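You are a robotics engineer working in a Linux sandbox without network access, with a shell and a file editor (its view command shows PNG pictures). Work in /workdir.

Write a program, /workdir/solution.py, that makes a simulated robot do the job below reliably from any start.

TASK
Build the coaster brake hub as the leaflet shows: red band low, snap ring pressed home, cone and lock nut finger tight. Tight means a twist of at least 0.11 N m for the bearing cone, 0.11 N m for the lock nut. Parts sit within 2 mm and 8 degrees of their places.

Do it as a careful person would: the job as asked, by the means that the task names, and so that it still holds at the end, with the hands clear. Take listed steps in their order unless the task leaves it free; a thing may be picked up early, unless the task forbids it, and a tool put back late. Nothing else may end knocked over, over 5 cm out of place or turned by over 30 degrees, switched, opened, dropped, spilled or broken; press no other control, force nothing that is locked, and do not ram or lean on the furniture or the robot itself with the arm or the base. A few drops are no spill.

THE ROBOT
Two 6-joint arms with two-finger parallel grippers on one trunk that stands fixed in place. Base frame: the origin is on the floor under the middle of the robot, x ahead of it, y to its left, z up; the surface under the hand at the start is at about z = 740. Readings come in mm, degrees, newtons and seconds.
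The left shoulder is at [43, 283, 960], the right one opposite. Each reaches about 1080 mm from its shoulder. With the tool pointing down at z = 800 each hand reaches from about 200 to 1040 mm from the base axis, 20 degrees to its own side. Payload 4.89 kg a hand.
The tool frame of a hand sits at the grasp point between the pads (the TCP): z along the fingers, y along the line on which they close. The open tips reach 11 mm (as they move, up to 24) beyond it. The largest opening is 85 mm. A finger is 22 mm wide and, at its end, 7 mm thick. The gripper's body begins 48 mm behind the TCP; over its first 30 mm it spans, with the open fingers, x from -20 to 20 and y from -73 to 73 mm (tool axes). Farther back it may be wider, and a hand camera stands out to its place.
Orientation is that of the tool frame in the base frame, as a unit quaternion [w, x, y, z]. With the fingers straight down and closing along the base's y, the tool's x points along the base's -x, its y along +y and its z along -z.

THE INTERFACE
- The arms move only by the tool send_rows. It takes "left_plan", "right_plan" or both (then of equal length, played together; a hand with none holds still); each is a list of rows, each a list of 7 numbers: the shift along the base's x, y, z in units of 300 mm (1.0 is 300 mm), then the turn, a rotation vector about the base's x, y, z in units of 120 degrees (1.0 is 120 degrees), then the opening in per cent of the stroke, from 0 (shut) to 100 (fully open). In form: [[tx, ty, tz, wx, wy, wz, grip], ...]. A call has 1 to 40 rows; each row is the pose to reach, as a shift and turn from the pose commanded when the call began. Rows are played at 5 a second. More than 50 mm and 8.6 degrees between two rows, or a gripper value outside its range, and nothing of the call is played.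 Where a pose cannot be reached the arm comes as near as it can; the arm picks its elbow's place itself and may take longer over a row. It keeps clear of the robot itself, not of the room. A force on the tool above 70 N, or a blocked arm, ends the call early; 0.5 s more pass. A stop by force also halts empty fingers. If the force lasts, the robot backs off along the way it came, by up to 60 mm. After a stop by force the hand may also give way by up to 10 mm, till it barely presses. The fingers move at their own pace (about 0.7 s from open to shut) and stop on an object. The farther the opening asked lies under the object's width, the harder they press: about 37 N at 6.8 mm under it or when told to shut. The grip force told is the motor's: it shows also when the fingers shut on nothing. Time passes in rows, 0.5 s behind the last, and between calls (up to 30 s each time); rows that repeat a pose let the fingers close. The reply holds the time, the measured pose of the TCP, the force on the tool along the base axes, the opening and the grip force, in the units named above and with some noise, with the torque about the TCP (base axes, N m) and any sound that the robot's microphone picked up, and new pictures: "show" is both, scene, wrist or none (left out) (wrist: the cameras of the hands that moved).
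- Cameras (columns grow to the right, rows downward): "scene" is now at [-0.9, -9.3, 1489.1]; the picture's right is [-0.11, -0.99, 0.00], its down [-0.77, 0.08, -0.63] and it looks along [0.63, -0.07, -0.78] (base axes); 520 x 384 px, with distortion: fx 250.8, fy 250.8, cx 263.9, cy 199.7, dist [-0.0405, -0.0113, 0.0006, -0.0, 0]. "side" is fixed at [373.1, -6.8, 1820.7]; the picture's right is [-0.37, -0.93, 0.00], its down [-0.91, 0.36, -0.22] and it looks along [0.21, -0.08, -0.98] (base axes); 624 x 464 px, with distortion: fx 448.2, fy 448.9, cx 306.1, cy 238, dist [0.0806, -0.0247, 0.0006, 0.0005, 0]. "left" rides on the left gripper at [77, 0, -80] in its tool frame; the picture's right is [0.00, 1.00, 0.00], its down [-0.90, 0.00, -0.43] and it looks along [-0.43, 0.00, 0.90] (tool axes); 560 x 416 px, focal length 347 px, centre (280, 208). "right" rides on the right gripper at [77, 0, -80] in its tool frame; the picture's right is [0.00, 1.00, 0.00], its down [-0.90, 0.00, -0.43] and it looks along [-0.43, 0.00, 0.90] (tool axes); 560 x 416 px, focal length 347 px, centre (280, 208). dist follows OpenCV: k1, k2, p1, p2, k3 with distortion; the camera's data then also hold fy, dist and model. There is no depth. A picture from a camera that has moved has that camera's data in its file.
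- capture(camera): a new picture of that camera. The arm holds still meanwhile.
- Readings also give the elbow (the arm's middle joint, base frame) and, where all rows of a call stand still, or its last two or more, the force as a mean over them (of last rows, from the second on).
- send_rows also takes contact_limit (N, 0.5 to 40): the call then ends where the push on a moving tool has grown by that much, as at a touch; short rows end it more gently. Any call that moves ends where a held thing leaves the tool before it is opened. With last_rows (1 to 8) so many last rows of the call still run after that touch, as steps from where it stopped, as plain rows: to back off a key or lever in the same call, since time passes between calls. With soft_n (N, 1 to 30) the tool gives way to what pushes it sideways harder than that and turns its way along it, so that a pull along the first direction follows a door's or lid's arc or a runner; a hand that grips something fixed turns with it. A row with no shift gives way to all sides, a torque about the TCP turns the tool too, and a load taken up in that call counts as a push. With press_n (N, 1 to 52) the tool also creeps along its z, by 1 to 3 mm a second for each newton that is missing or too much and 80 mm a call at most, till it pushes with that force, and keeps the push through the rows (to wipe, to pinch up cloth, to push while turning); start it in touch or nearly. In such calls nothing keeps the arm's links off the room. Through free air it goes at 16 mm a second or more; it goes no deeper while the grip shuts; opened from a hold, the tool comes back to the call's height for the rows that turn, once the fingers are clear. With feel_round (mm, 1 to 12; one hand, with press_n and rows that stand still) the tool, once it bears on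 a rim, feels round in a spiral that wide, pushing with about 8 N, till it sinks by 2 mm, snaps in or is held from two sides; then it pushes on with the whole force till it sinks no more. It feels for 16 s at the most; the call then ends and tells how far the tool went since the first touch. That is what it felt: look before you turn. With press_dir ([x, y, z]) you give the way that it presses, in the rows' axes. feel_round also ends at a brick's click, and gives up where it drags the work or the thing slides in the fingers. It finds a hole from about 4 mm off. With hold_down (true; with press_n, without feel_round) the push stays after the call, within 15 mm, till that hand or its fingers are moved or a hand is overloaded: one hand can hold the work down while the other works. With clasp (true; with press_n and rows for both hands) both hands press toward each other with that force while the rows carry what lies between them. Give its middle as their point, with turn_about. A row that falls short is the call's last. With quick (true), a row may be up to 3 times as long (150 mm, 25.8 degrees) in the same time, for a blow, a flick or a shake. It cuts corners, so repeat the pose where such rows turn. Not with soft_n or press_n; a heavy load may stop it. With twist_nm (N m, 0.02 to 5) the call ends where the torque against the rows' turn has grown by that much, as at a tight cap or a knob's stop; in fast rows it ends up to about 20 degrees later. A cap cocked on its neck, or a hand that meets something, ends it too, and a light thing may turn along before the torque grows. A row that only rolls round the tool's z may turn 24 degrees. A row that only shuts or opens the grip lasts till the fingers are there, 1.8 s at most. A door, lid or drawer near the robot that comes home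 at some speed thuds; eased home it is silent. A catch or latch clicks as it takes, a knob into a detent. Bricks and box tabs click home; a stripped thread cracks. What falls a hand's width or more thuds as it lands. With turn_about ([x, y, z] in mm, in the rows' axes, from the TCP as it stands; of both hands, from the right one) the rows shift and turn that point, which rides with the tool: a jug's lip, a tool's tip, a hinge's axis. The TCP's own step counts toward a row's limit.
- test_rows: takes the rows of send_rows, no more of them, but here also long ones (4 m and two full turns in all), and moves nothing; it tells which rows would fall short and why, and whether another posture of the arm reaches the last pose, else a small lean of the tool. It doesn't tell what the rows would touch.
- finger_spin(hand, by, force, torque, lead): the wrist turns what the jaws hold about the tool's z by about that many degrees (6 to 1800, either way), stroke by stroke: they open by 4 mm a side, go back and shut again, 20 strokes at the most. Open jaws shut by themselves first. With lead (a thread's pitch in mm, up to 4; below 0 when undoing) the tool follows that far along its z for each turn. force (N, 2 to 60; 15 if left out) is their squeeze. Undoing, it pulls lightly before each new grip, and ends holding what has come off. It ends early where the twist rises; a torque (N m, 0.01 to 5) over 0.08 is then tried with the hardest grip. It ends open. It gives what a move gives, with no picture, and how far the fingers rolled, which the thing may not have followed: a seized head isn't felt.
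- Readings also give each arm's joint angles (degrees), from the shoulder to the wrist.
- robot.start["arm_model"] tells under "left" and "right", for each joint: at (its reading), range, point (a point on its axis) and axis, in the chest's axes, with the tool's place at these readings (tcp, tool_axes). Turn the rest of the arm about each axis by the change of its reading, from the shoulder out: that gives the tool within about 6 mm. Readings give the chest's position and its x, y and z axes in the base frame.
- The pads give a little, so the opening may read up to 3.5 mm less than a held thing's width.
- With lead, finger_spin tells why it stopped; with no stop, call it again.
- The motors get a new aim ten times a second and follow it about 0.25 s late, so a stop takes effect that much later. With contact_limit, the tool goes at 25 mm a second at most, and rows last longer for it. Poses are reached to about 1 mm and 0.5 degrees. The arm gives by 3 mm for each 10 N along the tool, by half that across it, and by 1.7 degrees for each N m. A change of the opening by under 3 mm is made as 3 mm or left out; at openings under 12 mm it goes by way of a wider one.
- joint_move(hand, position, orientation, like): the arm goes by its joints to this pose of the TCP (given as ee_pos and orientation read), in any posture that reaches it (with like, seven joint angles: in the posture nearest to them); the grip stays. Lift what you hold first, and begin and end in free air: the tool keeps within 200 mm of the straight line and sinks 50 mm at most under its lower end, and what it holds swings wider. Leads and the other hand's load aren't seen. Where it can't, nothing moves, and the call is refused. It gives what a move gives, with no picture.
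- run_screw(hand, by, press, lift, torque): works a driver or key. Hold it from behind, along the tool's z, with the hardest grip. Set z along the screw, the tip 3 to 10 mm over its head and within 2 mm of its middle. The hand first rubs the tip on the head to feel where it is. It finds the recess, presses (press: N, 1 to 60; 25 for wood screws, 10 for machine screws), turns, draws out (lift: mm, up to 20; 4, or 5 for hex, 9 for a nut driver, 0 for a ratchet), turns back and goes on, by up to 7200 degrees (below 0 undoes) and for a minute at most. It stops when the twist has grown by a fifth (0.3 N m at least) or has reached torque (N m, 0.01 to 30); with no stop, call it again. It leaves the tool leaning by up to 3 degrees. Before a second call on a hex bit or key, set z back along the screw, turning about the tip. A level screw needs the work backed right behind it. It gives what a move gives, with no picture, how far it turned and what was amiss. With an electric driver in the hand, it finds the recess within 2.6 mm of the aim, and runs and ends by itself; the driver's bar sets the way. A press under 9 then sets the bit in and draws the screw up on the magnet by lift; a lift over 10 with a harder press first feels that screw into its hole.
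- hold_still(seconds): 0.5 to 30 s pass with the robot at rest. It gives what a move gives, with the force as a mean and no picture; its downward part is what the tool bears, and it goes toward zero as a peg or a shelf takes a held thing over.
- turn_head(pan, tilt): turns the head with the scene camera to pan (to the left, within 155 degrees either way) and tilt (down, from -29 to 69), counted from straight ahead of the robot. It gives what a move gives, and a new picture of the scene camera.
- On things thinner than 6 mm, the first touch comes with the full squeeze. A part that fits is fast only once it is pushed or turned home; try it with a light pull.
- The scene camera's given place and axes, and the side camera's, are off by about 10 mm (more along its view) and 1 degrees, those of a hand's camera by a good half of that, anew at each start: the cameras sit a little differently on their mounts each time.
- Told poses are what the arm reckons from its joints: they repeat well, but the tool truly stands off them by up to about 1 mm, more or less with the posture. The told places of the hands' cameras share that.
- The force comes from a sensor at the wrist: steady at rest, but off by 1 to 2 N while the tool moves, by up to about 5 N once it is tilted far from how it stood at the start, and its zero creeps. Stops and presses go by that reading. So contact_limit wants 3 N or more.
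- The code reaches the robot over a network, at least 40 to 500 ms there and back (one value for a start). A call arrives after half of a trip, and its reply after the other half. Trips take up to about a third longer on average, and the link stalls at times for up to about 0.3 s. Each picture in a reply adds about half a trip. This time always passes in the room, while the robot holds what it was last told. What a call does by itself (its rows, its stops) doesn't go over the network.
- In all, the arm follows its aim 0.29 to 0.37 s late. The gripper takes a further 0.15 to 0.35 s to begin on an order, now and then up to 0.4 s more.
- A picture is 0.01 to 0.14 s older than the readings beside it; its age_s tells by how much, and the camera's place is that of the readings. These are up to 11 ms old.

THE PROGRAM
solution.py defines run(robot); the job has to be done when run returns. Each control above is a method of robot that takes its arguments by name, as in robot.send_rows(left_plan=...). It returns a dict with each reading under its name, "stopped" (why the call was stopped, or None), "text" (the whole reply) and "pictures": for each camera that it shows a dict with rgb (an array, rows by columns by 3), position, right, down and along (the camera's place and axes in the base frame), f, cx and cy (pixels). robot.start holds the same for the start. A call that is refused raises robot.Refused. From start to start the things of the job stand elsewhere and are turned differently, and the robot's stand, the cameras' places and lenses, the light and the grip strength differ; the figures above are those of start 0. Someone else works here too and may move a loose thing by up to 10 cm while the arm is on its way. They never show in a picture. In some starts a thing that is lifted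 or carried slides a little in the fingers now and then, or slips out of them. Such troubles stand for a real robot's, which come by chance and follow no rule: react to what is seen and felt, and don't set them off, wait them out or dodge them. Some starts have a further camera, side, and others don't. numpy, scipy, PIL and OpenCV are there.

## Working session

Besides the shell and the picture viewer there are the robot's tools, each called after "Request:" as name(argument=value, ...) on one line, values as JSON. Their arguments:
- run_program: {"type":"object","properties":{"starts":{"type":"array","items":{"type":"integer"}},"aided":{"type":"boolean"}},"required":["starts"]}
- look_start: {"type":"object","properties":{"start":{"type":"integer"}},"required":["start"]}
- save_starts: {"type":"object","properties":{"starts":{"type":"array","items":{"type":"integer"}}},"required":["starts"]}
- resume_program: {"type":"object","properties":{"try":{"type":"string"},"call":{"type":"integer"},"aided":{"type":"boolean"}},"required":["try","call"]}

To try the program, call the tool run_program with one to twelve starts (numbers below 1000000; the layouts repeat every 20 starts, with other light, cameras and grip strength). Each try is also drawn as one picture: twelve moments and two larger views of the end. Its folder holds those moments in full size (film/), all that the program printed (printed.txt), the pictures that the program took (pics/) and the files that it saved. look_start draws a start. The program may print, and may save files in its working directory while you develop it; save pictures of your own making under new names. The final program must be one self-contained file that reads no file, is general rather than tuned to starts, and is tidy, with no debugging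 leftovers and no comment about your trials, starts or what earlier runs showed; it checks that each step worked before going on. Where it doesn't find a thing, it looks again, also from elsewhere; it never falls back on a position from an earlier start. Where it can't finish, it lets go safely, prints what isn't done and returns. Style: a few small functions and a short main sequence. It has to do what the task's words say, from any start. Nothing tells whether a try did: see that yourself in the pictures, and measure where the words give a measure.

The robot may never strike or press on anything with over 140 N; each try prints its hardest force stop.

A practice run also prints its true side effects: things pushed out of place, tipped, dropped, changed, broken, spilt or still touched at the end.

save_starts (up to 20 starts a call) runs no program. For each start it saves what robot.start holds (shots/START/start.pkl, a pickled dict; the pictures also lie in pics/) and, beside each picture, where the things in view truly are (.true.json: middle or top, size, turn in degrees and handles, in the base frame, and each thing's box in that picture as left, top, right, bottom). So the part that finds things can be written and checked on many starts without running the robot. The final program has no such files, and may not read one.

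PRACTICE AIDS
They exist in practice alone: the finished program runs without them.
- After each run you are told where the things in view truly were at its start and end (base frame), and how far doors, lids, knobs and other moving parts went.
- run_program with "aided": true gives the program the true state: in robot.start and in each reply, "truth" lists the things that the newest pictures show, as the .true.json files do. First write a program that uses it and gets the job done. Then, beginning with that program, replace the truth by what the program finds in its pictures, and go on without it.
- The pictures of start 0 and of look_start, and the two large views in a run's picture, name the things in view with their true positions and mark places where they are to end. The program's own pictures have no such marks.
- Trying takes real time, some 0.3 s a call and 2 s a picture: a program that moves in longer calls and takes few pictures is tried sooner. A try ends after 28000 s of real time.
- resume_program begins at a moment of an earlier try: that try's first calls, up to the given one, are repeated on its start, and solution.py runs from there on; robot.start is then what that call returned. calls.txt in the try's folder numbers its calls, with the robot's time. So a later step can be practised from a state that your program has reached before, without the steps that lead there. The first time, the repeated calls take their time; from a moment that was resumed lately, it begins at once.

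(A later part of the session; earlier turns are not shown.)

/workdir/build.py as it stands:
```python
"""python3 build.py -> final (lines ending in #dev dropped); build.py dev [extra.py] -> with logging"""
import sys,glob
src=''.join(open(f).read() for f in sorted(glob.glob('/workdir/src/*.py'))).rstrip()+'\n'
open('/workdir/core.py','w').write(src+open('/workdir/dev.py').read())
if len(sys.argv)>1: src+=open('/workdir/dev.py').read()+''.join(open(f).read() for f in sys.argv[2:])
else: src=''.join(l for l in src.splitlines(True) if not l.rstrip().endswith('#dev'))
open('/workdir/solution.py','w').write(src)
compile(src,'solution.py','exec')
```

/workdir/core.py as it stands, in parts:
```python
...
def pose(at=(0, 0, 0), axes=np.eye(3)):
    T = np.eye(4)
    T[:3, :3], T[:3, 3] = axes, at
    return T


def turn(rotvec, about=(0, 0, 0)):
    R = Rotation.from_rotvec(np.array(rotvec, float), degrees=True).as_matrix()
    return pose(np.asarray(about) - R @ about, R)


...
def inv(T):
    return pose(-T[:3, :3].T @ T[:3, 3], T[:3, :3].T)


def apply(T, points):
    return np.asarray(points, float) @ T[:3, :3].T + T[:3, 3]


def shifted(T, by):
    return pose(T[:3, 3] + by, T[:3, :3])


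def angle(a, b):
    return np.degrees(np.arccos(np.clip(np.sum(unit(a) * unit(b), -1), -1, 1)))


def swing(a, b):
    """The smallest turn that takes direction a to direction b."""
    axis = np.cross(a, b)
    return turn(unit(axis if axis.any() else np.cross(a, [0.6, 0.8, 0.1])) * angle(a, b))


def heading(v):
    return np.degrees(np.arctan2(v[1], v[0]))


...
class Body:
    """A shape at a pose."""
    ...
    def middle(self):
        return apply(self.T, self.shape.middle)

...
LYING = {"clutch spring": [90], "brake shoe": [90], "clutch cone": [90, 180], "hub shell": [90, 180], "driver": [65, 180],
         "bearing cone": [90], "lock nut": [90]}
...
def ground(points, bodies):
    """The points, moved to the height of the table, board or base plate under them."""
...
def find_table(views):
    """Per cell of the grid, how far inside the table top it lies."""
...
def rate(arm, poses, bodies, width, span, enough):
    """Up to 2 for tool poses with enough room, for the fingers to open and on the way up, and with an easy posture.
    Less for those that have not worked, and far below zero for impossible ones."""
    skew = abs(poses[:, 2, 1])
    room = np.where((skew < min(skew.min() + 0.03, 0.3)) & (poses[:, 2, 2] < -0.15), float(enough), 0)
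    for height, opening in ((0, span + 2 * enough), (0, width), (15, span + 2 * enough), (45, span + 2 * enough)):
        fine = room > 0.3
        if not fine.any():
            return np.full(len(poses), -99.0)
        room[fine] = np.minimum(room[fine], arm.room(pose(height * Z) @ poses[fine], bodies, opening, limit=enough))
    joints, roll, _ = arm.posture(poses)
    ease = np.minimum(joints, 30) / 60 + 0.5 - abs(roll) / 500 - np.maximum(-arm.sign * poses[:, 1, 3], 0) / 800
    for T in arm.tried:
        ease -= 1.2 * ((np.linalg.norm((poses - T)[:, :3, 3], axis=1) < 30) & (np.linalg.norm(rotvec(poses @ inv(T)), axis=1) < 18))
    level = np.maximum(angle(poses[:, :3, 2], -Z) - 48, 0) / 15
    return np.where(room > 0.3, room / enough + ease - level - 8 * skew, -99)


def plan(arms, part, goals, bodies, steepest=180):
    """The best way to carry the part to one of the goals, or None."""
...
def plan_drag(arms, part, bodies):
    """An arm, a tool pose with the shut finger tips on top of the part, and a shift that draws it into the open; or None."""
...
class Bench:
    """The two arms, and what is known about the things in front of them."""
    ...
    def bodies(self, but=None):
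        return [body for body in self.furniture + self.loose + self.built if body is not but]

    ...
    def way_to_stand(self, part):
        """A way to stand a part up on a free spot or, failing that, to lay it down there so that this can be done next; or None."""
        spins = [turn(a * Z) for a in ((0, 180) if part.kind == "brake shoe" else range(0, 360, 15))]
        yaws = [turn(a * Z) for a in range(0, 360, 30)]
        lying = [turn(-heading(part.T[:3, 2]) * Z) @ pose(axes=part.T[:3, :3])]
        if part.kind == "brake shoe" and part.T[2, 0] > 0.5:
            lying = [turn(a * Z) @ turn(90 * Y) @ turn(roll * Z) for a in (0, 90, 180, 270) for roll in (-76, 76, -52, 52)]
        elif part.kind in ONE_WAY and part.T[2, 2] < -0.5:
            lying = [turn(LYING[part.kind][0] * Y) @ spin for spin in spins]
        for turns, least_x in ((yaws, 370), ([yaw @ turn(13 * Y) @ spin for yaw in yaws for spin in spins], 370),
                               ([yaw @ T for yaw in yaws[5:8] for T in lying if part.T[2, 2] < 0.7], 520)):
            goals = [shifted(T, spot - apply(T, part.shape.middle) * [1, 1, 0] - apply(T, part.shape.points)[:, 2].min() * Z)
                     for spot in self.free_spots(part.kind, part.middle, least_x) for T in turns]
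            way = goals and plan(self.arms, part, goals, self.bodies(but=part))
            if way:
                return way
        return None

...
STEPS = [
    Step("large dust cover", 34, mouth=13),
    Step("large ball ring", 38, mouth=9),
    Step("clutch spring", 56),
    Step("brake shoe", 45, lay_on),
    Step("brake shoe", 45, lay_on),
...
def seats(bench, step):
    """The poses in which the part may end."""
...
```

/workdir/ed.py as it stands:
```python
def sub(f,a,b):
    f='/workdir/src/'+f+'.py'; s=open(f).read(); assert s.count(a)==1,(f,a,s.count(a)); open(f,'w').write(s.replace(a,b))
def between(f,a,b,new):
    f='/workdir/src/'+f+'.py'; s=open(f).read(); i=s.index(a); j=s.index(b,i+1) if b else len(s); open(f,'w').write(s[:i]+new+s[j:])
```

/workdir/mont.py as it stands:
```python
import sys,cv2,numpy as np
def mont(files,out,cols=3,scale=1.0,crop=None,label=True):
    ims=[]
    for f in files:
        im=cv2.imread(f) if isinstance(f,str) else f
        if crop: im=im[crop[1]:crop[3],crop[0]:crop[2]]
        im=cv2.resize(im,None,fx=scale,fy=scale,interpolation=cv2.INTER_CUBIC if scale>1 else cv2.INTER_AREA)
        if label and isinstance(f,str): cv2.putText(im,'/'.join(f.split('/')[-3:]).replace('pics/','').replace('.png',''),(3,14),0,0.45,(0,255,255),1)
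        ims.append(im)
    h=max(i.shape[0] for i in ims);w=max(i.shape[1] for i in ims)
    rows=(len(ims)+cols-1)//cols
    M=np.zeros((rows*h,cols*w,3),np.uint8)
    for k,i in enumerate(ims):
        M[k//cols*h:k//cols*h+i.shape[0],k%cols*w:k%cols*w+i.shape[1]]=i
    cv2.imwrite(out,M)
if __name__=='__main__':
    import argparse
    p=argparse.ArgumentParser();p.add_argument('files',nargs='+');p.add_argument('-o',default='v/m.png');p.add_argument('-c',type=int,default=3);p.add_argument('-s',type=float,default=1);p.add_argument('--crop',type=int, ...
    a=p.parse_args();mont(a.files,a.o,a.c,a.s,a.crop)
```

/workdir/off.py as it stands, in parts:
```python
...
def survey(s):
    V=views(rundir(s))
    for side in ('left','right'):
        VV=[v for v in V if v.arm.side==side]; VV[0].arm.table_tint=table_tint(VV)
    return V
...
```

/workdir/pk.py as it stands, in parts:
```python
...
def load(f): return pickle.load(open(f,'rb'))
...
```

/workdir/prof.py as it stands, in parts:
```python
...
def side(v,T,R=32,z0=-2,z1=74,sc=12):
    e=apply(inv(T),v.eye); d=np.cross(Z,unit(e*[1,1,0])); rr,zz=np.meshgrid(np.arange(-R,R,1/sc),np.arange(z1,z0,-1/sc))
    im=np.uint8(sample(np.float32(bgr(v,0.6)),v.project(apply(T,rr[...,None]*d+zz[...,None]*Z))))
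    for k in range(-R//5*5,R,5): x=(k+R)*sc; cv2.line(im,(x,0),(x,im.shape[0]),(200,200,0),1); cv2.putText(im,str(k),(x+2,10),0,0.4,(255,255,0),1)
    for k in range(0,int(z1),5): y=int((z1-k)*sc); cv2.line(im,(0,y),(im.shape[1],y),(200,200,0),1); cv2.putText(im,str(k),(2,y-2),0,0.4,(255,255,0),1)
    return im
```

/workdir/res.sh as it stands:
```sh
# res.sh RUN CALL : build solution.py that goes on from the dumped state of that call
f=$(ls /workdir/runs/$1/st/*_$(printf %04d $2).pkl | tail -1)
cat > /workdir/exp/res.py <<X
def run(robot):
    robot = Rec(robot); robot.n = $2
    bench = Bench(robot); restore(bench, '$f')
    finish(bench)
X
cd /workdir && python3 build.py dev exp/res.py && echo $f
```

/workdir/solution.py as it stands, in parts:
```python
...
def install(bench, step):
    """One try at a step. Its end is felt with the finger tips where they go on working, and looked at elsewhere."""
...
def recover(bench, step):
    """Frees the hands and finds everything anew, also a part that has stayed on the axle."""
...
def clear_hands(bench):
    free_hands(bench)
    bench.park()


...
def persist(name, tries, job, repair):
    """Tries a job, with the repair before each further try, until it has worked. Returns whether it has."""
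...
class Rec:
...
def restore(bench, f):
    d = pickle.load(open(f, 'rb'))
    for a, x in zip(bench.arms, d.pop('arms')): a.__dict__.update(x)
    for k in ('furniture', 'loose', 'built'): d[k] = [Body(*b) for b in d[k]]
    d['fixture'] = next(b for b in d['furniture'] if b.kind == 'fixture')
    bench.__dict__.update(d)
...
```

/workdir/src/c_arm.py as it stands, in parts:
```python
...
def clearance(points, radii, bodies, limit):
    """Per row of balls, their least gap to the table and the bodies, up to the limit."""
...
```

```bash
cd /workdir && cat > t25.py <<'EOF'
from off import *
import sys
class R0: start=pickle.load(open('shots/0/start.pkl','rb'))
def world(s):
    B=Bench(R0); W=[Body(*b) for b in pickle.load(open(f'/tmp/world{s}.pkl','rb'))]; B.furniture,B.loose,B.fixture=W[:4],W[4:],W[2]
    f=f'/tmp/table{s}.npy'
    if not os.path.exists(f): np.save(f,find_table(survey(s)))
    B.table=np.load(f); return B
def upto(B,k):
    for step in STEPS[:k]:
        part=max([p for p in B.loose if p.kind==step.kind],key=lambda p:p.T[2,2]); part.T=seats(B,step)[0]; B.loose.remove(part); B.built.append(part)
def chain(B,part,goals):
    txt=''
    for k in range(7):
        way=plan(B.arms,part,goals,B.bodies(part),45) if part.T[2,2]>0.9 else None
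        if way: return txt+'%s%d'%(way.arm.side[0],way.grasp.pitch),True
        way=B.way_to_stand(part)
        if not way:
            d=plan_drag(B.arms,part,B.bodies(part))
            if not d: return txt+'NO DRAG',False
            txt+='<drag %.0f tilt %d>'%(np.linalg.norm(d[2]),angle(d[1][:3,2],-Z)); z=ground(part.middle,B.furniture)[2]; part.T=shifted(part.T,d[2]); part.T=shifted(part.T,(ground(part.middle,B.furniture)[2]-z)*Z); continue
        g=way.goal; txt+='<%s%d w%d %d->%d tool %d/%d>'%(way.arm.side[0],way.grasp.pitch,way.grasp.width,angle(part.T[:3,2],Z),angle(g[:3,2],Z),*[angle((T@inv(way.held))[:3,2],-Z) for T in (way.start,g)])
        part.T=g if g[2,2]<0.9 else pose(g[:3,3])@swing(g[:3,2],Z)@pose(axes=g[:3,:3])
        if part.kind=='brake shoe' and g[2,2]<0.5:
            T=turn(heading(g[:3,2])*Z)@turn(90*Y); part.T=shifted(T,ground(part.middle,B.furniture)-apply(T,part.shape.middle)*[1,1,0]-apply(T,part.shape.points)[:,2].min()*Z)
    return txt+'LOOP',False
if __name__=='__main__':
  for seed in range(int(sys.argv[1]),int(sys.argv[2])):
    rng=np.random.default_rng(seed); s=20+rng.integers(20); k=seed%15; B=world(s); upto(B,k); step=STEPS[k]
    part=max([p for p in B.loose if p.kind==step.kind],key=lambda p:p.T[2,2]); home=part.middle
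    tilt=rng.choice([0,*LYING.get(part.kind,())])
    while True:
        T=turn(rng.uniform(0,360)*Z)@turn(tilt*Y)@turn((rng.choice([0,180]) if part.kind=='brake shoe' else 0)*Z)
        u=rng.uniform(0,1); c=home*(1-u)+B.fixture.T[:3,3]*u+rng.normal(0,45,3); c=ground(c,B.furniture)
        part.T=shifted(T,c-apply(T,part.shape.middle)*[1,1,0]-apply(T,part.shape.points)[:,2].min()*Z)
        P=apply(part.T,part.shape.points)
        if clearance(P[None]+0.8*Z,np.zeros(len(P)),B.bodies(part),1)[0]>0: break
    t=time.time(); txt,ok=chain(B,part,[shifted(x,step.above*Z) for x in seats(B,step)])
    print(seed,s,part.kind,tilt,'arch'*int(part.T[2,0]>0.5 and 'shoe' in part.kind),part.middle.round(),txt,'%.0fs'%(time.time()-t),'' if ok else '######',flush=True)
EOF
(python3 t25.py 0 45 > /tmp/a.txt 2>&1 & python3 t25.py 45 90 > /tmp/b.txt 2>&1; wait); cat /tmp/a.txt /tmp/b.txt
```

```text
0 37 large dust cover 0  [626. 125. 764.] <l0 w52 0->0 tool 0/0>l-28 5s 
1 29 large ball ring 0  [646. 214. 755.] l-28 2s 
2 36 clutch spring 0  [533.  63. 747.] l-28 7s 
3 36 brake shoe 0  [503.  69. 753.] <drag 45 tilt 0>l-14 9s 
4 34 brake shoe 90  [ 474. -465.  753.] <r42 w26 89->89 tool 42/62><r-42 w32 89->0 tool 48/42>r14 14s 
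5 33 clutch cone 180  [396. 120. 752.] <l-135 w31 179->89 tool 45/45><r-42 w31 89->0 tool 48/42>l-28 6s 
6 28 hub shell 90  [747. 354. 775.] <l-42 w43 89->0 tool 48/42>l0 1s 
7 38 large ball ring 0  [633.  91. 755.] l0 2s 
8 34 driver 0  [ 747. -193.  760.] r0 1s 
9 28 small dust cover 0  [760.  18. 742.] <drag 65 tilt 0><drag 45 tilt 0><drag 25 tilt 0><drag 25 tilt 0><drag 25 tilt 0><drag 25 tilt 0><drag 25 tilt 0>LOOP 62s ######
10 35 hub sprocket 0  [594.  -1. 742.] <drag 25 tilt 0><drag 25 tilt 0><drag 25 tilt 0><drag 25 tilt 0><drag 25 tilt 0><drag 25 tilt 0><drag 25 tilt 0>LOOP 52s ######
11 22 snap ring 0  [641. 198. 754.] l0 1s 
12 32 small ball ring 0  [705. 252. 754.] l0 1s 
13 37 bearing cone 90  [552. -36. 745.] <l-42 w24 89->0 tool 48/42>r0 11s 
14 23 lock nut 90  [435.  42. 744.] <l-64 w19 89->0 tool 26/64>r0 9s 
15 38 large dust cover 0  [497. 108. 764.] <l0 w52 0->0 tool 0/0>l-28 4s 
16 30 large ball ring 0  [621. 368. 755.] l-28 1s 
17 34 clutch spring 90  [396.   3. 747.] <l-42 w16 89->0 tool 48/42>r-28 7s 
18 37 brake shoe 0  [775.  25. 753.] r-14 1s 
19 31 brake shoe 0  [ 477. -182.  753.] <drag 45 tilt 0>r-14 8s 
20 37 clutch cone 0  [ 608. -156.  752.] r-28 4s 
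21 26 hub shell 180  [ 474. -309.  775.] <r-135 w43 179->89 tool 45/45><r-52 w43 89->0 tool 38/52>r0 1s 
22 35 large ball ring 0  [708. 277. 755.] l0 1s 
23 20 driver 180  [460. -71. 760.] <drag 25 tilt 0><drag 25 tilt 0><drag 25 tilt 0><drag 25 tilt 0><drag 25 tilt 0><drag 25 tilt 0><drag 25 tilt 0>LOOP 29s ######
24 27 small dust cover 0  [608. 263. 742.] <drag 65 tilt 0><drag 25 tilt 0><drag 25 tilt 0><drag 25 tilt 0><drag 25 tilt 0><drag 25 tilt 0><drag 25 tilt 0>LOOP 48s ######
25 30 hub sprocket 0  [825. 201. 742.] <drag 25 tilt 0><drag 25 tilt 0><drag 25 tilt 0><drag 25 tilt 0><drag 25 tilt 0><drag 25 tilt 0><drag 25 tilt 0>LOOP 32s ######
26 37 snap ring 0  [603. -42. 742.] r0 2s 
27 20 small ball ring 0  [536. 154. 754.] r0 1s 
28 33 bearing cone 90  [ 435. -192.  745.] <r-42 w24 89->0 tool 48/42>r0 6s 
29 38 lock nut 0  [ 647. -180.  756.] r0 1s 
30 22 large dust cover 0  [641. 156. 764.] <l0 w52 0->0 tool 0/0>l-28 4s 
31 30 large ball ring 0  [547. 164. 743.] l-28 3s 
32 37 clutch spring 0  [ 744. -190.  747.] r-28 5s 
33 37 brake shoe 0  [617.  11. 753.] r-14 0s 
34 21 brake shoe 0  [ 701. -204.  765.] r-14 0s 
35 22 clutch cone 90  [435. -36. 752.] <r-42 w31 89->0 tool 48/42>r-28 3s 
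36 27 hub shell 0  [ 457. -161.  775.] r0 0s 
37 23 large ball ring 0  [638. -58. 743.] r0 3s 
38 24 driver 65  [ 396. -153.  760.] <r-77 w34 65->0 tool 12/77>r0 1s 
39 39 small dust cover 0  [559. 195. 754.] <drag 25 tilt 0><drag 25 tilt 0><drag 25 tilt 0><drag 25 tilt 0><drag 25 tilt 0><drag 25 tilt 0><drag 25 tilt 0>LOOP 42s ######
40 31 hub sprocket 0  [780. -31. 742.] <drag 65 tilt 0><drag 25 tilt 0><drag 25 tilt 0><drag 25 tilt 0><drag 25 tilt 0><drag 25 tilt 0><drag 25 tilt 0>LOOP 44s ######
41 33 snap ring 0  [485.  17. 742.] r0 2s 
42 21 small ball ring 0  [686.  75. 742.] l0 2s 
43 30 bearing cone 90  [ 669. -387.  745.] <r42 w24 89->0 tool 48/42>r0 7s 
44 33 lock nut 0  [ 595. -216.  756.] r0 1s 
45 38 large dust cover 0  [497. 108. 764.] <l0 w52 0->0 tool 0/0>l-28 5s 
46 30 large ball ring 0  [597. 125. 743.] l-28 3s 
47 21 clutch spring 90  [ 396. -270.  747.] <drag 45 tilt 0><r-42 w16 89->0 tool 48/42>r-28 17s 
48 22 brake shoe 0  [ 686. -162.  765.] r-14 1s 
49 20 brake shoe 0  [ 643. -210.  753.] r-14 1s 
50 35 clutch cone 180  [435. 237. 752.] <l-135 w31 179->89 tool 45/45><l-52 w31 89->0 tool 38/52>l-28 6s 
51 27 hub shell 180  [ 396. -270.  775.] <r-135 w43 179->89 tool 45/45><r-52 w43 89->0 tool 38/52>r0 2s 
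52 39 large ball ring 0  [625. 214. 755.] l0 2s 
53 35 driver 0  [826. -17. 760.] r0 1s 
54 26 small dust cover 0  [723. 352. 754.] <drag 25 tilt 0><drag 25 tilt 0><drag 25 tilt 0><drag 25 tilt 0><drag 25 tilt 0><drag 25 tilt 0><drag 25 tilt 0>LOOP 34s ######
55 39 hub sprocket 0  [810.  10. 742.] <drag 25 tilt 0><drag 25 tilt 0><drag 25 tilt 0><drag 25 tilt 0><drag 25 tilt 0><drag 25 tilt 0><drag 25 tilt 0>LOOP 51s ######
56 27 snap ring 0  [423.  36. 754.] r0 1s 
57 21 small ball ring 0  [703.  -2. 742.] r0 2s 
58 30 bearing cone 0  [ 498. -173.  758.] r0 1s 
59 35 lock nut 90  [475.   3. 746.] <l-77 w19 89->13 tool 13/64>r0 8s 
60 23 large dust cover 0  [605.  62. 764.] <l0 w52 0->0 tool 0/0>r-28 5s 
61 28 large ball ring 0  [540.   8. 743.] r-28 3s 
62 28 clutch spring 90  [ 669. -465.  747.] <drag 45 tilt 0><r42 w16 89->0 tool 48/42>r-28 15s 
63 29 brake shoe 90  [ 396. -270.  753.] <r42 w26 89->89 tool 42/62><r-42 w32 89->0 tool 48/42>r-28 13s 
64 30 brake shoe 90  [396.  42. 753.] <l-42 w32 89->0 tool 48/42>r-14 1s 
65 23 clutch cone 0  [ 609. -219.  764.] r-28 3s 
66 38 hub shell 180  [ 552. -231.  775.] <r-135 w43 179->89 tool 45/45><l-42 w43 89->0 tool 48/42>r0 1s 
67 35 large ball ring 0  [703. 172. 755.] l0 2s 
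68 29 driver 65  [396. -36. 760.] <r-28 w34 65->0 tool 37/28>r0 0s 
69 21 small dust cover 0  [838.  95. 742.] <drag 25 tilt 0><drag 25 tilt 0><drag 25 tilt 0><drag 25 tilt 0><drag 25 tilt 0><drag 25 tilt 0><drag 25 tilt 0>LOOP 52s ######
70 32 hub sprocket 0  [806.  42. 742.] <drag 25 tilt 0><drag 25 tilt 0><drag 25 tilt 0><drag 25 tilt 0><drag 25 tilt 0><drag 25 tilt 0><drag 25 tilt 0>LOOP 44s ######
71 39 snap ring 0  [573.   5. 742.] r0 2s 
72 39 small ball ring 0  [522.  61. 754.] r0 2s 
73 36 bearing cone 0  [ 533. -100.  746.] r0 1s 
74 23 lock nut 90  [708. -75. 744.] <l-64 w19 89->0 tool 26/64>r0 5s 
75 33 large dust cover 0  [570. 109. 764.] <l0 w52 0->0 tool 0/0>l-28 5s 
76 31 large ball ring 0  [ 659. -222.  743.] r-28 2s 
77 21 clutch spring 90  [ 474. -153.  747.] <l-42 w16 89->0 tool 48/42>r-28 7s 
78 34 brake shoe 0  [ 598. -122.  753.] r-28 1s 
79 22 brake shoe 90  [474. -36. 753.] <r52 w26 89->89 tool 52/52><r-42 w32 89->0 tool 48/42>l-14 8s 
80 38 clutch cone 180  [ 396. -192.  752.] <r-135 w31 179->89 tool 45/45><l-42 w31 89->0 tool 48/42>r-28 5s 
81 21 hub shell 90  [ 435. -114.  775.] <r-42 w43 89->0 tool 48/42>r0 0s 
82 34 large ball ring 0  [667. 126. 755.] l0 2s 
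83 34 driver 0  [ 729. -123.  760.] r0 0s 
84 33 small dust cover 0  [609. 225. 754.] <drag 25 tilt 0><drag 25 tilt 0><drag 25 tilt 0><drag 25 tilt 0><drag 25 tilt 0><drag 25 tilt 0><drag 25 tilt 0>LOOP 40s ######
85 34 hub sprocket 0  [442. 142. 742.] <drag 25 tilt 0><drag 25 tilt 0><drag 25 tilt 0><drag 25 tilt 0><drag 25 tilt 0><drag 25 tilt 0><drag 25 tilt 0>LOOP 44s ######
86 39 snap ring 0  [596.   2. 742.] r0 2s 
87 32 small ball ring 0  [772. 160. 754.] l0 1s 
88 30 bearing cone 0  [604. -51. 746.] r0 2s 
89 37 lock nut 90  [552. -36. 744.] <r28 w19 89->0 tool 62/28>r0 4s 
```

```bash
cd /workdir && cat > e3.py <<'EOF'
from ed import *
sub('f_plan','((0, span + 2 * enough), (0, width),','((0, span + 2 * enough), (0.6, width),')
sub('g_bench','turn(LYING[part.kind][0] * Y) @ spin','turn(90 * Y) @ spin')
EOF
python3 e3.py; python3 build.py dev; sed -i 's/for seed in range(int(sys.argv\[1\]),int(sys.argv\[2\])):/for seed in eval(sys.argv[1]):/' t25.py; (python3 t25.py "[9,10,23,24,25,39,40,98,113,128,143]" > /tmp/a.txt 2>&1 & python3 t25.py "[54,55,69,70,84,85,158,173,188,203]" > /tmp/b.txt 2>&1; wait); cat /tmp/a.txt /tmp/b.txt
```

```text
9 28 small dust cover 0  [558.  75. 754.] r0 1s 
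10 35 hub sprocket 0  [616.  16. 742.] l0 1s 
23 20 driver 180  [ 396. -153.  760.] <r-135 w16 179->89 tool 45/45><l-42 w34 89->0 tool 48/42>r0 2s 
24 27 small dust cover 0  [478. 166. 754.] r0 1s 
25 30 hub sprocket 0  [720. 177. 742.] l0 1s 
39 39 small dust cover 0  [555. 174. 754.] l0 1s 
40 31 hub sprocket 0  [607.   3. 754.] r0 1s 
98 26 driver 180  [ 474. -309.  760.] <r-135 w16 179->89 tool 45/45><r-52 w34 89->0 tool 38/52>r0 1s 
113 25 driver 0  [ 559. -278.  772.] r0 0s 
128 34 driver 65  [513.  42. 760.] <l-42 w34 65->0 tool 23/42>r0 0s 
143 38 driver 65  [ 747. -426.  760.] <r42 w34 65->0 tool 23/42>r0 0s 
54 26 small dust cover 0  [748. 352. 754.] l0 1s 
55 39 hub sprocket 0  [670.   2. 742.] r0 1s 
69 21 small dust cover 0  [705.  49. 742.] r0 2s 
70 32 hub sprocket 0  [775.  58. 742.] l0 1s 
84 33 small dust cover 0  [613. 157. 754.] l0 1s 
85 34 hub sprocket 0  [593.  60. 742.] l0 1s 
158 28 driver 180  [ 435. -192.  760.] <r-135 w16 179->89 tool 45/45><l-42 w34 89->0 tool 48/42>r0 2s 
173 36 driver 0  [ 543. -234.  772.] r0 0s 
188 28 driver 0  [660. -16. 760.] r0 0s 
203 26 driver 180  [ 435. -465.  760.] <r-135 w16 179->89 tool 45/45><r-52 w34 89->0 tool 38/52>r0 2s 
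```

```bash
cd /workdir && cat > res.py <<'EOF'
"""python3 res.py RUN:CALL[:STEPS[:r]] ... : solution.py that goes on from the last dump at or before these calls (r = begin with recover)"""
import sys,glob,os
table={}
for spec in sys.argv[1:]:
    run,call,*more=spec.split(':'); call=int(call)
    f=max([f for f in glob.glob(f'/workdir/runs/{run}/st/*') if int(f[-8:-4])<=call],key=lambda f:int(f[-8:-4])); call=int(f[-8:-4])
    L=[l.split() for l in open(f'/workdir/runs/{run}/log.txt') if l.split()[0].isdigit() and int(l.split()[0])<=call and l.split()[2]!='None']
    table[float(L[-1][2])]=(f,call,int(more[0]) if more else 99,len(more)>1); print(run,'call',call,L[-1][2],f[-11:])
open('/workdir/exp/res.py','w').write(f'''
def run(robot):
    table = {table!r}
    f, call, steps, rec = table[min(table, key=lambda t: abs(t - robot.start.get('time_s', 0)))]
    robot = Rec(robot); robot.n = call
    bench = Bench(robot); restore(bench, f)
    last = min(len(STEPS), len(bench.built) + steps); going = True
    if rec: recover(bench, STEPS[len(bench.built)])
    while going and len(bench.built) < last:
        step = STEPS[len(bench.built)]
        going = persist("the " + step.kind, 4, lambda: install(bench, step), lambda: recover(bench, step))
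    clear_hands(bench)
''')
os.system('cd /workdir && python3 build.py dev exp/res.py')
EOF
for s in 1 6 12 13 19; do echo $s; ls runs/032_start$s/st | tr '\n' ' '; echo; done; grep -n "STEP\|TROUBLE" runs/032_start12/notes.txt | tail -12; grep  "STEP\|TROUBLE" runs/032_start1/notes.txt | tail -12 | head -6; tail -3 runs/032_start6/log.txt | cut -c1-200; sed -n 150,156p runs/032_start6/log.txt | cut -c1-100
```

```text
1
00_0063.pkl 01_0093.pkl 02_0119.pkl 03_0147.pkl 04_0174.pkl 05_0204.pkl 06_0231.pkl 07_0262.pkl 07_0326.pkl 07_0378.pkl 07_0430.pkl 07_0480.pkl 07_0532.pkl 07_0585.pkl 
6
00_0063.pkl 01_0092.pkl 02_0125.pkl 03_0153.pkl 03_0214.pkl 03_0277.pkl 03_0335.pkl 03_0396.pkl 03_0455.pkl 03_0515.pkl 
12
00_0063.pkl 01_0092.pkl 02_0121.pkl 03_0147.pkl 04_0179.pkl 05_0207.pkl 06_0249.pkl 07_0285.pkl 07_0354.pkl 07_0406.pkl 07_0459.pkl 07_0514.pkl 07_0564.pkl 07_0614.pkl 
13
00_0063.pkl 01_0088.pkl 02_0115.pkl 03_0143.pkl 04_0176.pkl 04_0240.pkl 04_0300.pkl 04_0359.pkl 04_0420.pkl 04_0484.pkl 04_0544.pkl 
19
00_0063.pkl 01_0094.pkl 02_0120.pkl 03_0147.pkl 04_0177.pkl 04_0259.pkl 05_0311.pkl 06_0344.pkl 06_0412.pkl 06_0480.pkl 06_0550.pkl 06_0613.pkl 06_0680.pkl 06_0743.pkl 
152:[354] STEP 7 large ball ring t=694
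154:[359] TROUBLE the large ball ring cannot be gripped where it is
163:[406] STEP 7 large ball ring t=791
165:[411] TROUBLE the large ball ring cannot be gripped where it is
174:[459] STEP 7 large ball ring t=883
176:[464] TROUBLE the large ball ring cannot be gripped where it is
185:[514] STEP 7 large ball ring t=978
187:[519] TROUBLE the large ball ring cannot be gripped where it is
196:[564] STEP 7 large ball ring t=1065
198:[569] TROUBLE the large ball ring cannot be gripped where it is
207:[614] STEP 7 large ball ring t=1153
209:[620] TROUBLE the large ball ring cannot be gripped where it is
[326] STEP 7 large ball ring t=705
[331] TROUBLE the large ball ring cannot be gripped where it is
[378] STEP 7 large ball ring t=819
[382] TROUBLE the large ball ring cannot be gripped where it is
[430] STEP 7 large ball ring t=924
[434] TROUBLE the large ball ring cannot be gripped where it is
531 844 1054.1 send_rows {'right_plan': 9} [729.3, -342.5, 823.1] 29.2 [-0.9, 0.3, -0.5] [-0.03, -0.1, -0.03] stops so far: 1, the hardest at 70 N
532 846 1058.2 send_rows {'right_plan': 17} [380.4, -559.9, 1099.5] 29.2 [0.6, 0.4, 0.4] [-0.06, 0.09, -0.01] stops so far: 1, the hardest at 70 N
533 847 1059.6 send_rows {'right_plan': 3} [381.0, -559.9, 1100.6] 29.2 [-0.1, 0.7, 0.1] [-0.09, 0.0, -0.02] stops so far: 1, the hardest at 70 N
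152 366 None capture {'camera': 'right'} None None None None taken
154 369 331.6 send_rows {'right_plan': 11} [770.5, -317.8, 866.6] 24.0 [2.8, -1.2, 1.7] [0.21, 0.28,
155 369 None capture {'camera': 'right'} None None None None taken
156 370 334.0 send_rows {'right_plan': 7} [712.7, -350.9, 875.5] 24.0 [0.6, 0.0, 0.3] [0.01, 0.1, 0.
157 371 None capture {'camera': 'right'} None None None None taken
158 385 345.2 send_rows {'right_plan': 3} [712.8, -350.8, 875.3] 40.0 [0.3, -0.2, 0.2] [0.04, 0.06, 
159 387 350.6 send_rows {'right_plan': 23} [729.4, -333.6, 806.3] 40.0 [3.3, -0.9, 2.3] [0.19, 0.42,
```

```bash
cd /workdir && python3 res.py 032_start6:153:2 032_start1:326:1 032_start12:354:1 032_start19:344:1 032_start13:176:1
```

```text
032_start6 call 153 327.5 03_0153.pkl
032_start1 call 326 705.3 07_0326.pkl
032_start12 call 354 694.5 07_0354.pkl
032_start19 call 344 749.3 06_0344.pkl
032_start13 call 176 375.8 04_0176.pkl
```

Request:
resume_program(try="032_start6", call=153, aided=true)

```text
start 6: the program ran to its end; ended at 708 s after 185 calls; force stops 0; side effects: none; picture: runs/034_start6/film.png
truly, at the start (base frame, mm): large dust cover middle [506.0, 296.0, 764.0], turned -119.0 degrees; large ball ring middle [550.0, 374.0, 765.0], turned -119.0 degrees; clutch spring middle [852.0, -305.0, 747.0], turned -75.0 degrees; brake shoe middle [699.0, 52.0, 747.0], turned -95.0 degrees; brake shoe middle [727.0, -343.0, 747.0], turned -6.0 degrees; clutch cone middle [809.0, -91.0, 755.0], turned -147.0 degrees; hub shell middle [830.0, -239.0, 780.0], turned 33.0 degrees; large ball ring middle [696.0, 287.0, 765.0], turned -119.0 degrees; driver middle [780.0, 78.0, 760.0], turned -176.0 degrees; small dust cover middle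 [670.0, 405.0, 763.0], turned -119.0 degrees; hub sprocket middle [589.0, 250.0, 765.0], turned -119.0 degrees; small ball ring middle [629.0, 331.0, 764.0], turned -119.0 degrees; snap ring middle [592.0, 449.0, 764.0], turned -119.0 degrees; bearing cone middle [818.0, 24.0, 745.0], turned 7.0 degrees; lock nut middle [591.0, -278.0, 762.0], turned -90.0 degrees; ring board middle [621.0, 332.0, 753.0], turned -119.0 degrees
truly, at the end (base frame, mm): large dust cover middle [650.0, 40.0, 776.0], turned 165.0 degrees; large ball ring middle [651.0, 40.0, 781.0], turned -151.0 degrees; clutch spring middle [650.0, 40.0, 803.0], turned -15.0 degrees; brake shoe middle [659.0, 40.0, 798.0], turned -90.0 degrees; brake shoe middle [641.0, 40.0, 798.0], turned -89.0 degrees; clutch cone middle [809.0, -91.0, 755.0], turned -147.0 degrees; hub shell middle [830.0, -239.0, 780.0], turned 33.0 degrees; large ball ring middle [696.0, 287.0, 765.0], turned -119.0 degrees; driver middle [780.0, 78.0, 760.0], turned -176.0 degrees; small dust cover middle [670.0, 405.0, 763.0], turned -119.0 degrees; hub sprocket middle [589.0, 250.0, 765.0], turned -119.0 degrees; small ball ring middle [629.0, 331.0, 764.0], turned -119.0 degrees; snap ring middle [592.0, 449.0, 764.0], turned -119.0 degrees; bearing cone middle [818.0, 24.0, 745.0], turned 7.0 degrees; lock nut middle [591.0, -278.0, 762.0], turned -90.0 degrees
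Trouble with the brake shoe: the right arm finds no clear way.
```

```bash
cd /workdir && grep -v '  seat \|wiggle\|settle' runs/034_start6/notes.txt | cut -c1-190
```

```text
[153] STEP 3 brake shoe t=328
[157]   inspect 1.59 [ 726.6  -342.59  747.38] [-0.24 -0.27  0.15] tilt 89.9 yaw -7 ['1.55/90', '1.55/89', '1.43/89', '0.88/89']
[157]   drag right [ 725.97 -342.54  778.14] tilt 0 yaw -0 [-22.5  -38.97   0.  ]
[160]    sink  -0.2 [ 0.6 -0.1  1.2]
[161]    sink : the force on the tool change 3.5 [ 0.6 -0.3  0.8]
[162]   dragged [-22.5 -39.1  -0.1] None
[168]   inspect 1.67 [ 704.1  -381.46  747.37] [ 0.    0.24 -0.02] tilt 89.9 yaw -7 ['1.63/89', '1.52/89', '1.05/90', '1.04/89']
[168]   plan right pitch 42 width 26 held [ 10.04 -13.    31.63] yaws -5 -30 tilts 39 62 [ 576.25 -471.49  756.39]
[171]   hover [1.   0.86] [-0.04  0.06  0.  ]
[173]    sink  -0.0 [-0.5  0.3  0.4]
[174]    sink  0.4 [-0.5  0.   0.6]
[175]   grip 26.0 [-0.57 -0.21  0.16] [-0.44  0.09  0.85]
[178]   in hand 0.56 (slid 0.83) [0.93 0.17 1.14] [ 0.   -2.25  0.01] width 26.0 SLID [(array([-0.54, -0.42,  0.14]), 90)]
[180]    sink  the force on the tool changed 2.4 [ 1.7 -0.5 -0.7]
[187]   inspect 1.64 [ 601.4  -469.86  746.82] [10.4  -4.86 -7.32] tilt 89.9 yaw 150 ['1.31/90', '1.18/90', '0.64/90', '0.48/86']
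[187]   plan right pitch -42 width 32 held [-7.89  0.   27.77] yaws -109 -0 tilts 49 42 [ 483.79 -309.12  740.  ]
[190]   hover [1.   0.83] [0.46 0.08 0.  ]
[192]    sink  0.2 [ 4.9 -1.4  3.6]
[193]    sink  -0.2 [ 5.  -0.8  3.6]
[194]   grip 31.5 [-0.29  0.03 -0.38] [ 5.19 -0.78  3.86]
[197]   in hand 0.81 (slid 0.85) [ 0.55 -0.04  0.56] [-0.06  0.17  0.01] width 31.5  [(array([-0.1, -0.1, -0. ]), 180)]
[199]    sink  the force on the tool changed 2.8 [ 3.1 -1.   1.1]
[206]   inspect 1.55 [ 474.86 -308.33  753.  ] [0.86 0.67 0.  ] tilt 0.0 yaw 179 ['1.52/0', '1.51/0', '1.23/0', '1.07/5']
[206]   plan right pitch -28 width 32 held [-9.9   0.   31.44] yaws -1 0 tilts 28 28 [650.04  40.24 785.  ]
[209]   hover [1.   0.75] [ 0.08 -0.2   0.  ]
[211]    sink  0.2 [ 1.9 -1.2  0.7]
[212]    sink  0.2 [ 1.3 -1.2  0.9]
[213]   grip 31.5 [ 0.07  0.1  -0.01] [ 1.19 -0.93  1.1 ]
[216]   in hand 0.87 (slid 0.84) [ 0.4  -0.01  0.16] [ 0.09 -0.27  0.08] width 31.5  [(array([-0.03, -0.47,  0.82]), 180)]
[220]    sink  0.2 [ 1.5 -1.   1.5]
[221]    in True [ 0.19 -0.21  1.77] [ 1.4 -1.2  0.9]
[222]    sink  1.6 [ 1.9 -0.1  3.8]
[230]   seated 0.62 [0.62 0.54 0.38] [0.46 0.27 0.11] [ 0.44 -0.75  0.44] [([641.0, 40.0, 798.0], -90.0, 180, [785.0, 811.0])]
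[230]     through 0.11 [1.58 0.74]
[230] STEP 4 brake shoe t=487
[235]   inspect 1.75 [699.19  53.2  747.22] [0.23 0.51 0.13] tilt 91.2 yaw 80 ['1.72/90', '1.70/91', '1.61/91', '1.34/89']
[235]   plan right pitch -52 width 32 held [-14.45   0.    30.18] yaws -175 -0 tilts 39 52 [ 483.79 -192.12  740.  ]
[237] TROUBLE the right arm finds no clear way
[282] STEP 4 brake shoe t=582
[287]   inspect 1.79 [699.29  52.88 747.2 ] [ 0.1  -0.32 -0.02] tilt 88.8 yaw 80 ['1.75/90', '1.74/91', '1.65/88', '1.34/89']
[287]   plan right pitch 52 width 32 held [14.45  0.   30.18] yaws 4 -90 tilts 38 52 [ 474.12 -182.21  740.  ]
[291]   hover [1.   0.87] [-0.1   0.01  0.  ]
[293]    sink  0.2 [ 1.2 -0.8  0.4]
[294]    sink  -0.1 [ 1.2 -0.9  0.5]
[295]   grip 31.5 [-0.07 -0.39 -0.31] [ 1.37 -0.77  0.77]
[298]   in hand 0.56 (slid 0.81) [-0.56 -0.06  1.33] [-0.01  0.72  0.01] width 31.5 SLID [(array([-0.39,  0.97,  1.37]), 2)]
[300]    sink : the force on the tool change 1.9 [4.6 0.4 4. ]
[308]   inspect 1.32 [ 474.18 -190.6   753.  ] [0.18 1.4  0.  ] tilt 0.0 yaw -95 ['1.28/0', '1.28/0', '1.00/0', '0.93/3']
[308]   plan left pitch -14 width 32 held [ 5.03  0.   35.64] yaws -95 0 tilts 14 14 [650.04  40.24 785.  ]
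[312]   hover [1.   0.71] [-0.1  -0.08  0.  ]
[314]    sink  -0.1 [ 0.   0.1 -1. ]
[315]    sink  0.1 [-0.1  0.1 -0.7]
[316]   grip 31.5 [-0.49  0.   -0.06] [-0.1  0.  -0.4]
[319]   in hand 0.59 (slid 0.64) [-0.28  0.05 -0.05] [ 0.03 -0.1  -0.04] width 31.5  [(array([-0.08, -0.44, -0.58]), 0)]
[322]    sink  -0.2 [ 0.2  0.2 -0.3]
[323]    in False [-1.28 -0.04  2.31] [ 2.7 -0.4 -0.5]
[324]    sink  1.8 [ 3.3 -2.2  3. ]
[333]   seated 0.50 [0.5  0.41 0.13] [-0.64 -0.1  -0.24] [-0.13 -0.58 -0.63] [([659.0, 40.0, 798.0], -90.0, 0, [785.0, 811.0]), ([641.0, 40.0, 798.0], -89.0, 180, [785.0, 811.0])]
[333]     through 0.24 [1.83 0.43]
```

Request:
resume_program(try="032_start1", call=326, aided=true)

```text
start 1: the program ran to its end; ended at 1124 s after 192 calls; force stops 0; side effects: none; picture: runs/035_start1/film.png
truly, at the start (base frame, mm): large dust cover middle [546.0, 148.0, 764.0], turned -74.0 degrees; large ball ring middle [522.0, 234.0, 765.0], turned -74.0 degrees; clutch spring middle [744.0, -403.0, 747.0], turned -145.0 degrees; brake shoe middle [713.0, -446.0, 753.0], turned 63.0 degrees; brake shoe middle [876.0, -127.0, 753.0], turned 98.0 degrees; clutch cone middle [619.0, -103.0, 758.0], turned 143.0 degrees; hub shell middle [608.0, -404.0, 775.0], turned -106.0 degrees; large ball ring middle [686.0, 276.0, 765.0], turned -74.0 degrees; driver middle [684.0, 33.0, 756.0], turned 95.0 degrees; small dust cover middle [585.0, 341.0, 763.0], turned -74.0 degrees; hub sprocket middle [638.0, 174.0, 765.0], turned -74.0 degrees; small ball ring middle [608.0, 259.0, 764.0], turned -74.0 degrees; snap ring middle [498.0, 316.0, 764.0], turned -74.0 degrees; bearing cone middle [772.0, -58.0, 745.0], turned -69.0 degrees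; lock nut middle [664.0, -328.0, 762.0], turned -88.0 degrees; ring board middle [602.0, 255.0, 753.0], turned -74.0 degrees
truly, at the end (base frame, mm): large dust cover middle [650.0, -60.0, 776.0], turned -138.0 degrees; large ball ring middle [650.0, -60.0, 781.0], turned -136.0 degrees; clutch spring middle [650.0, -59.0, 803.0], turned -114.0 degrees; brake shoe middle [659.0, -60.0, 798.0], turned -88.0 degrees; brake shoe middle [641.0, -60.0, 798.0], turned 90.0 degrees; clutch cone middle [650.0, -60.0, 819.0], turned -126.0 degrees; hub shell middle [651.0, -59.0, 813.0], turned -73.0 degrees; large ball ring middle [650.0, -59.0, 847.0], turned -14.0 degrees; driver middle [684.0, 33.0, 756.0], turned 95.0 degrees; small dust cover middle [585.0, 341.0, 763.0], turned -74.0 degrees; hub sprocket middle [638.0, 174.0, 765.0], turned -74.0 degrees; small ball ring middle [608.0, 259.0, 764.0], turned -74.0 degrees; snap ring middle [498.0, 316.0, 764.0], turned -74.0 degrees; bearing cone middle [772.0, -58.0, 745.0], turned -69.0 degrees; lock nut middle [664.0, -328.0, 762.0], turned -88.0 degrees
Trouble with the large ball ring: the large ball ring is no longer where it was.
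Trouble with the large ball ring: the right arm was stopped: stopped in row 11 (right hand): the held thing left the tool; the commanded pose is now the measured one.
```

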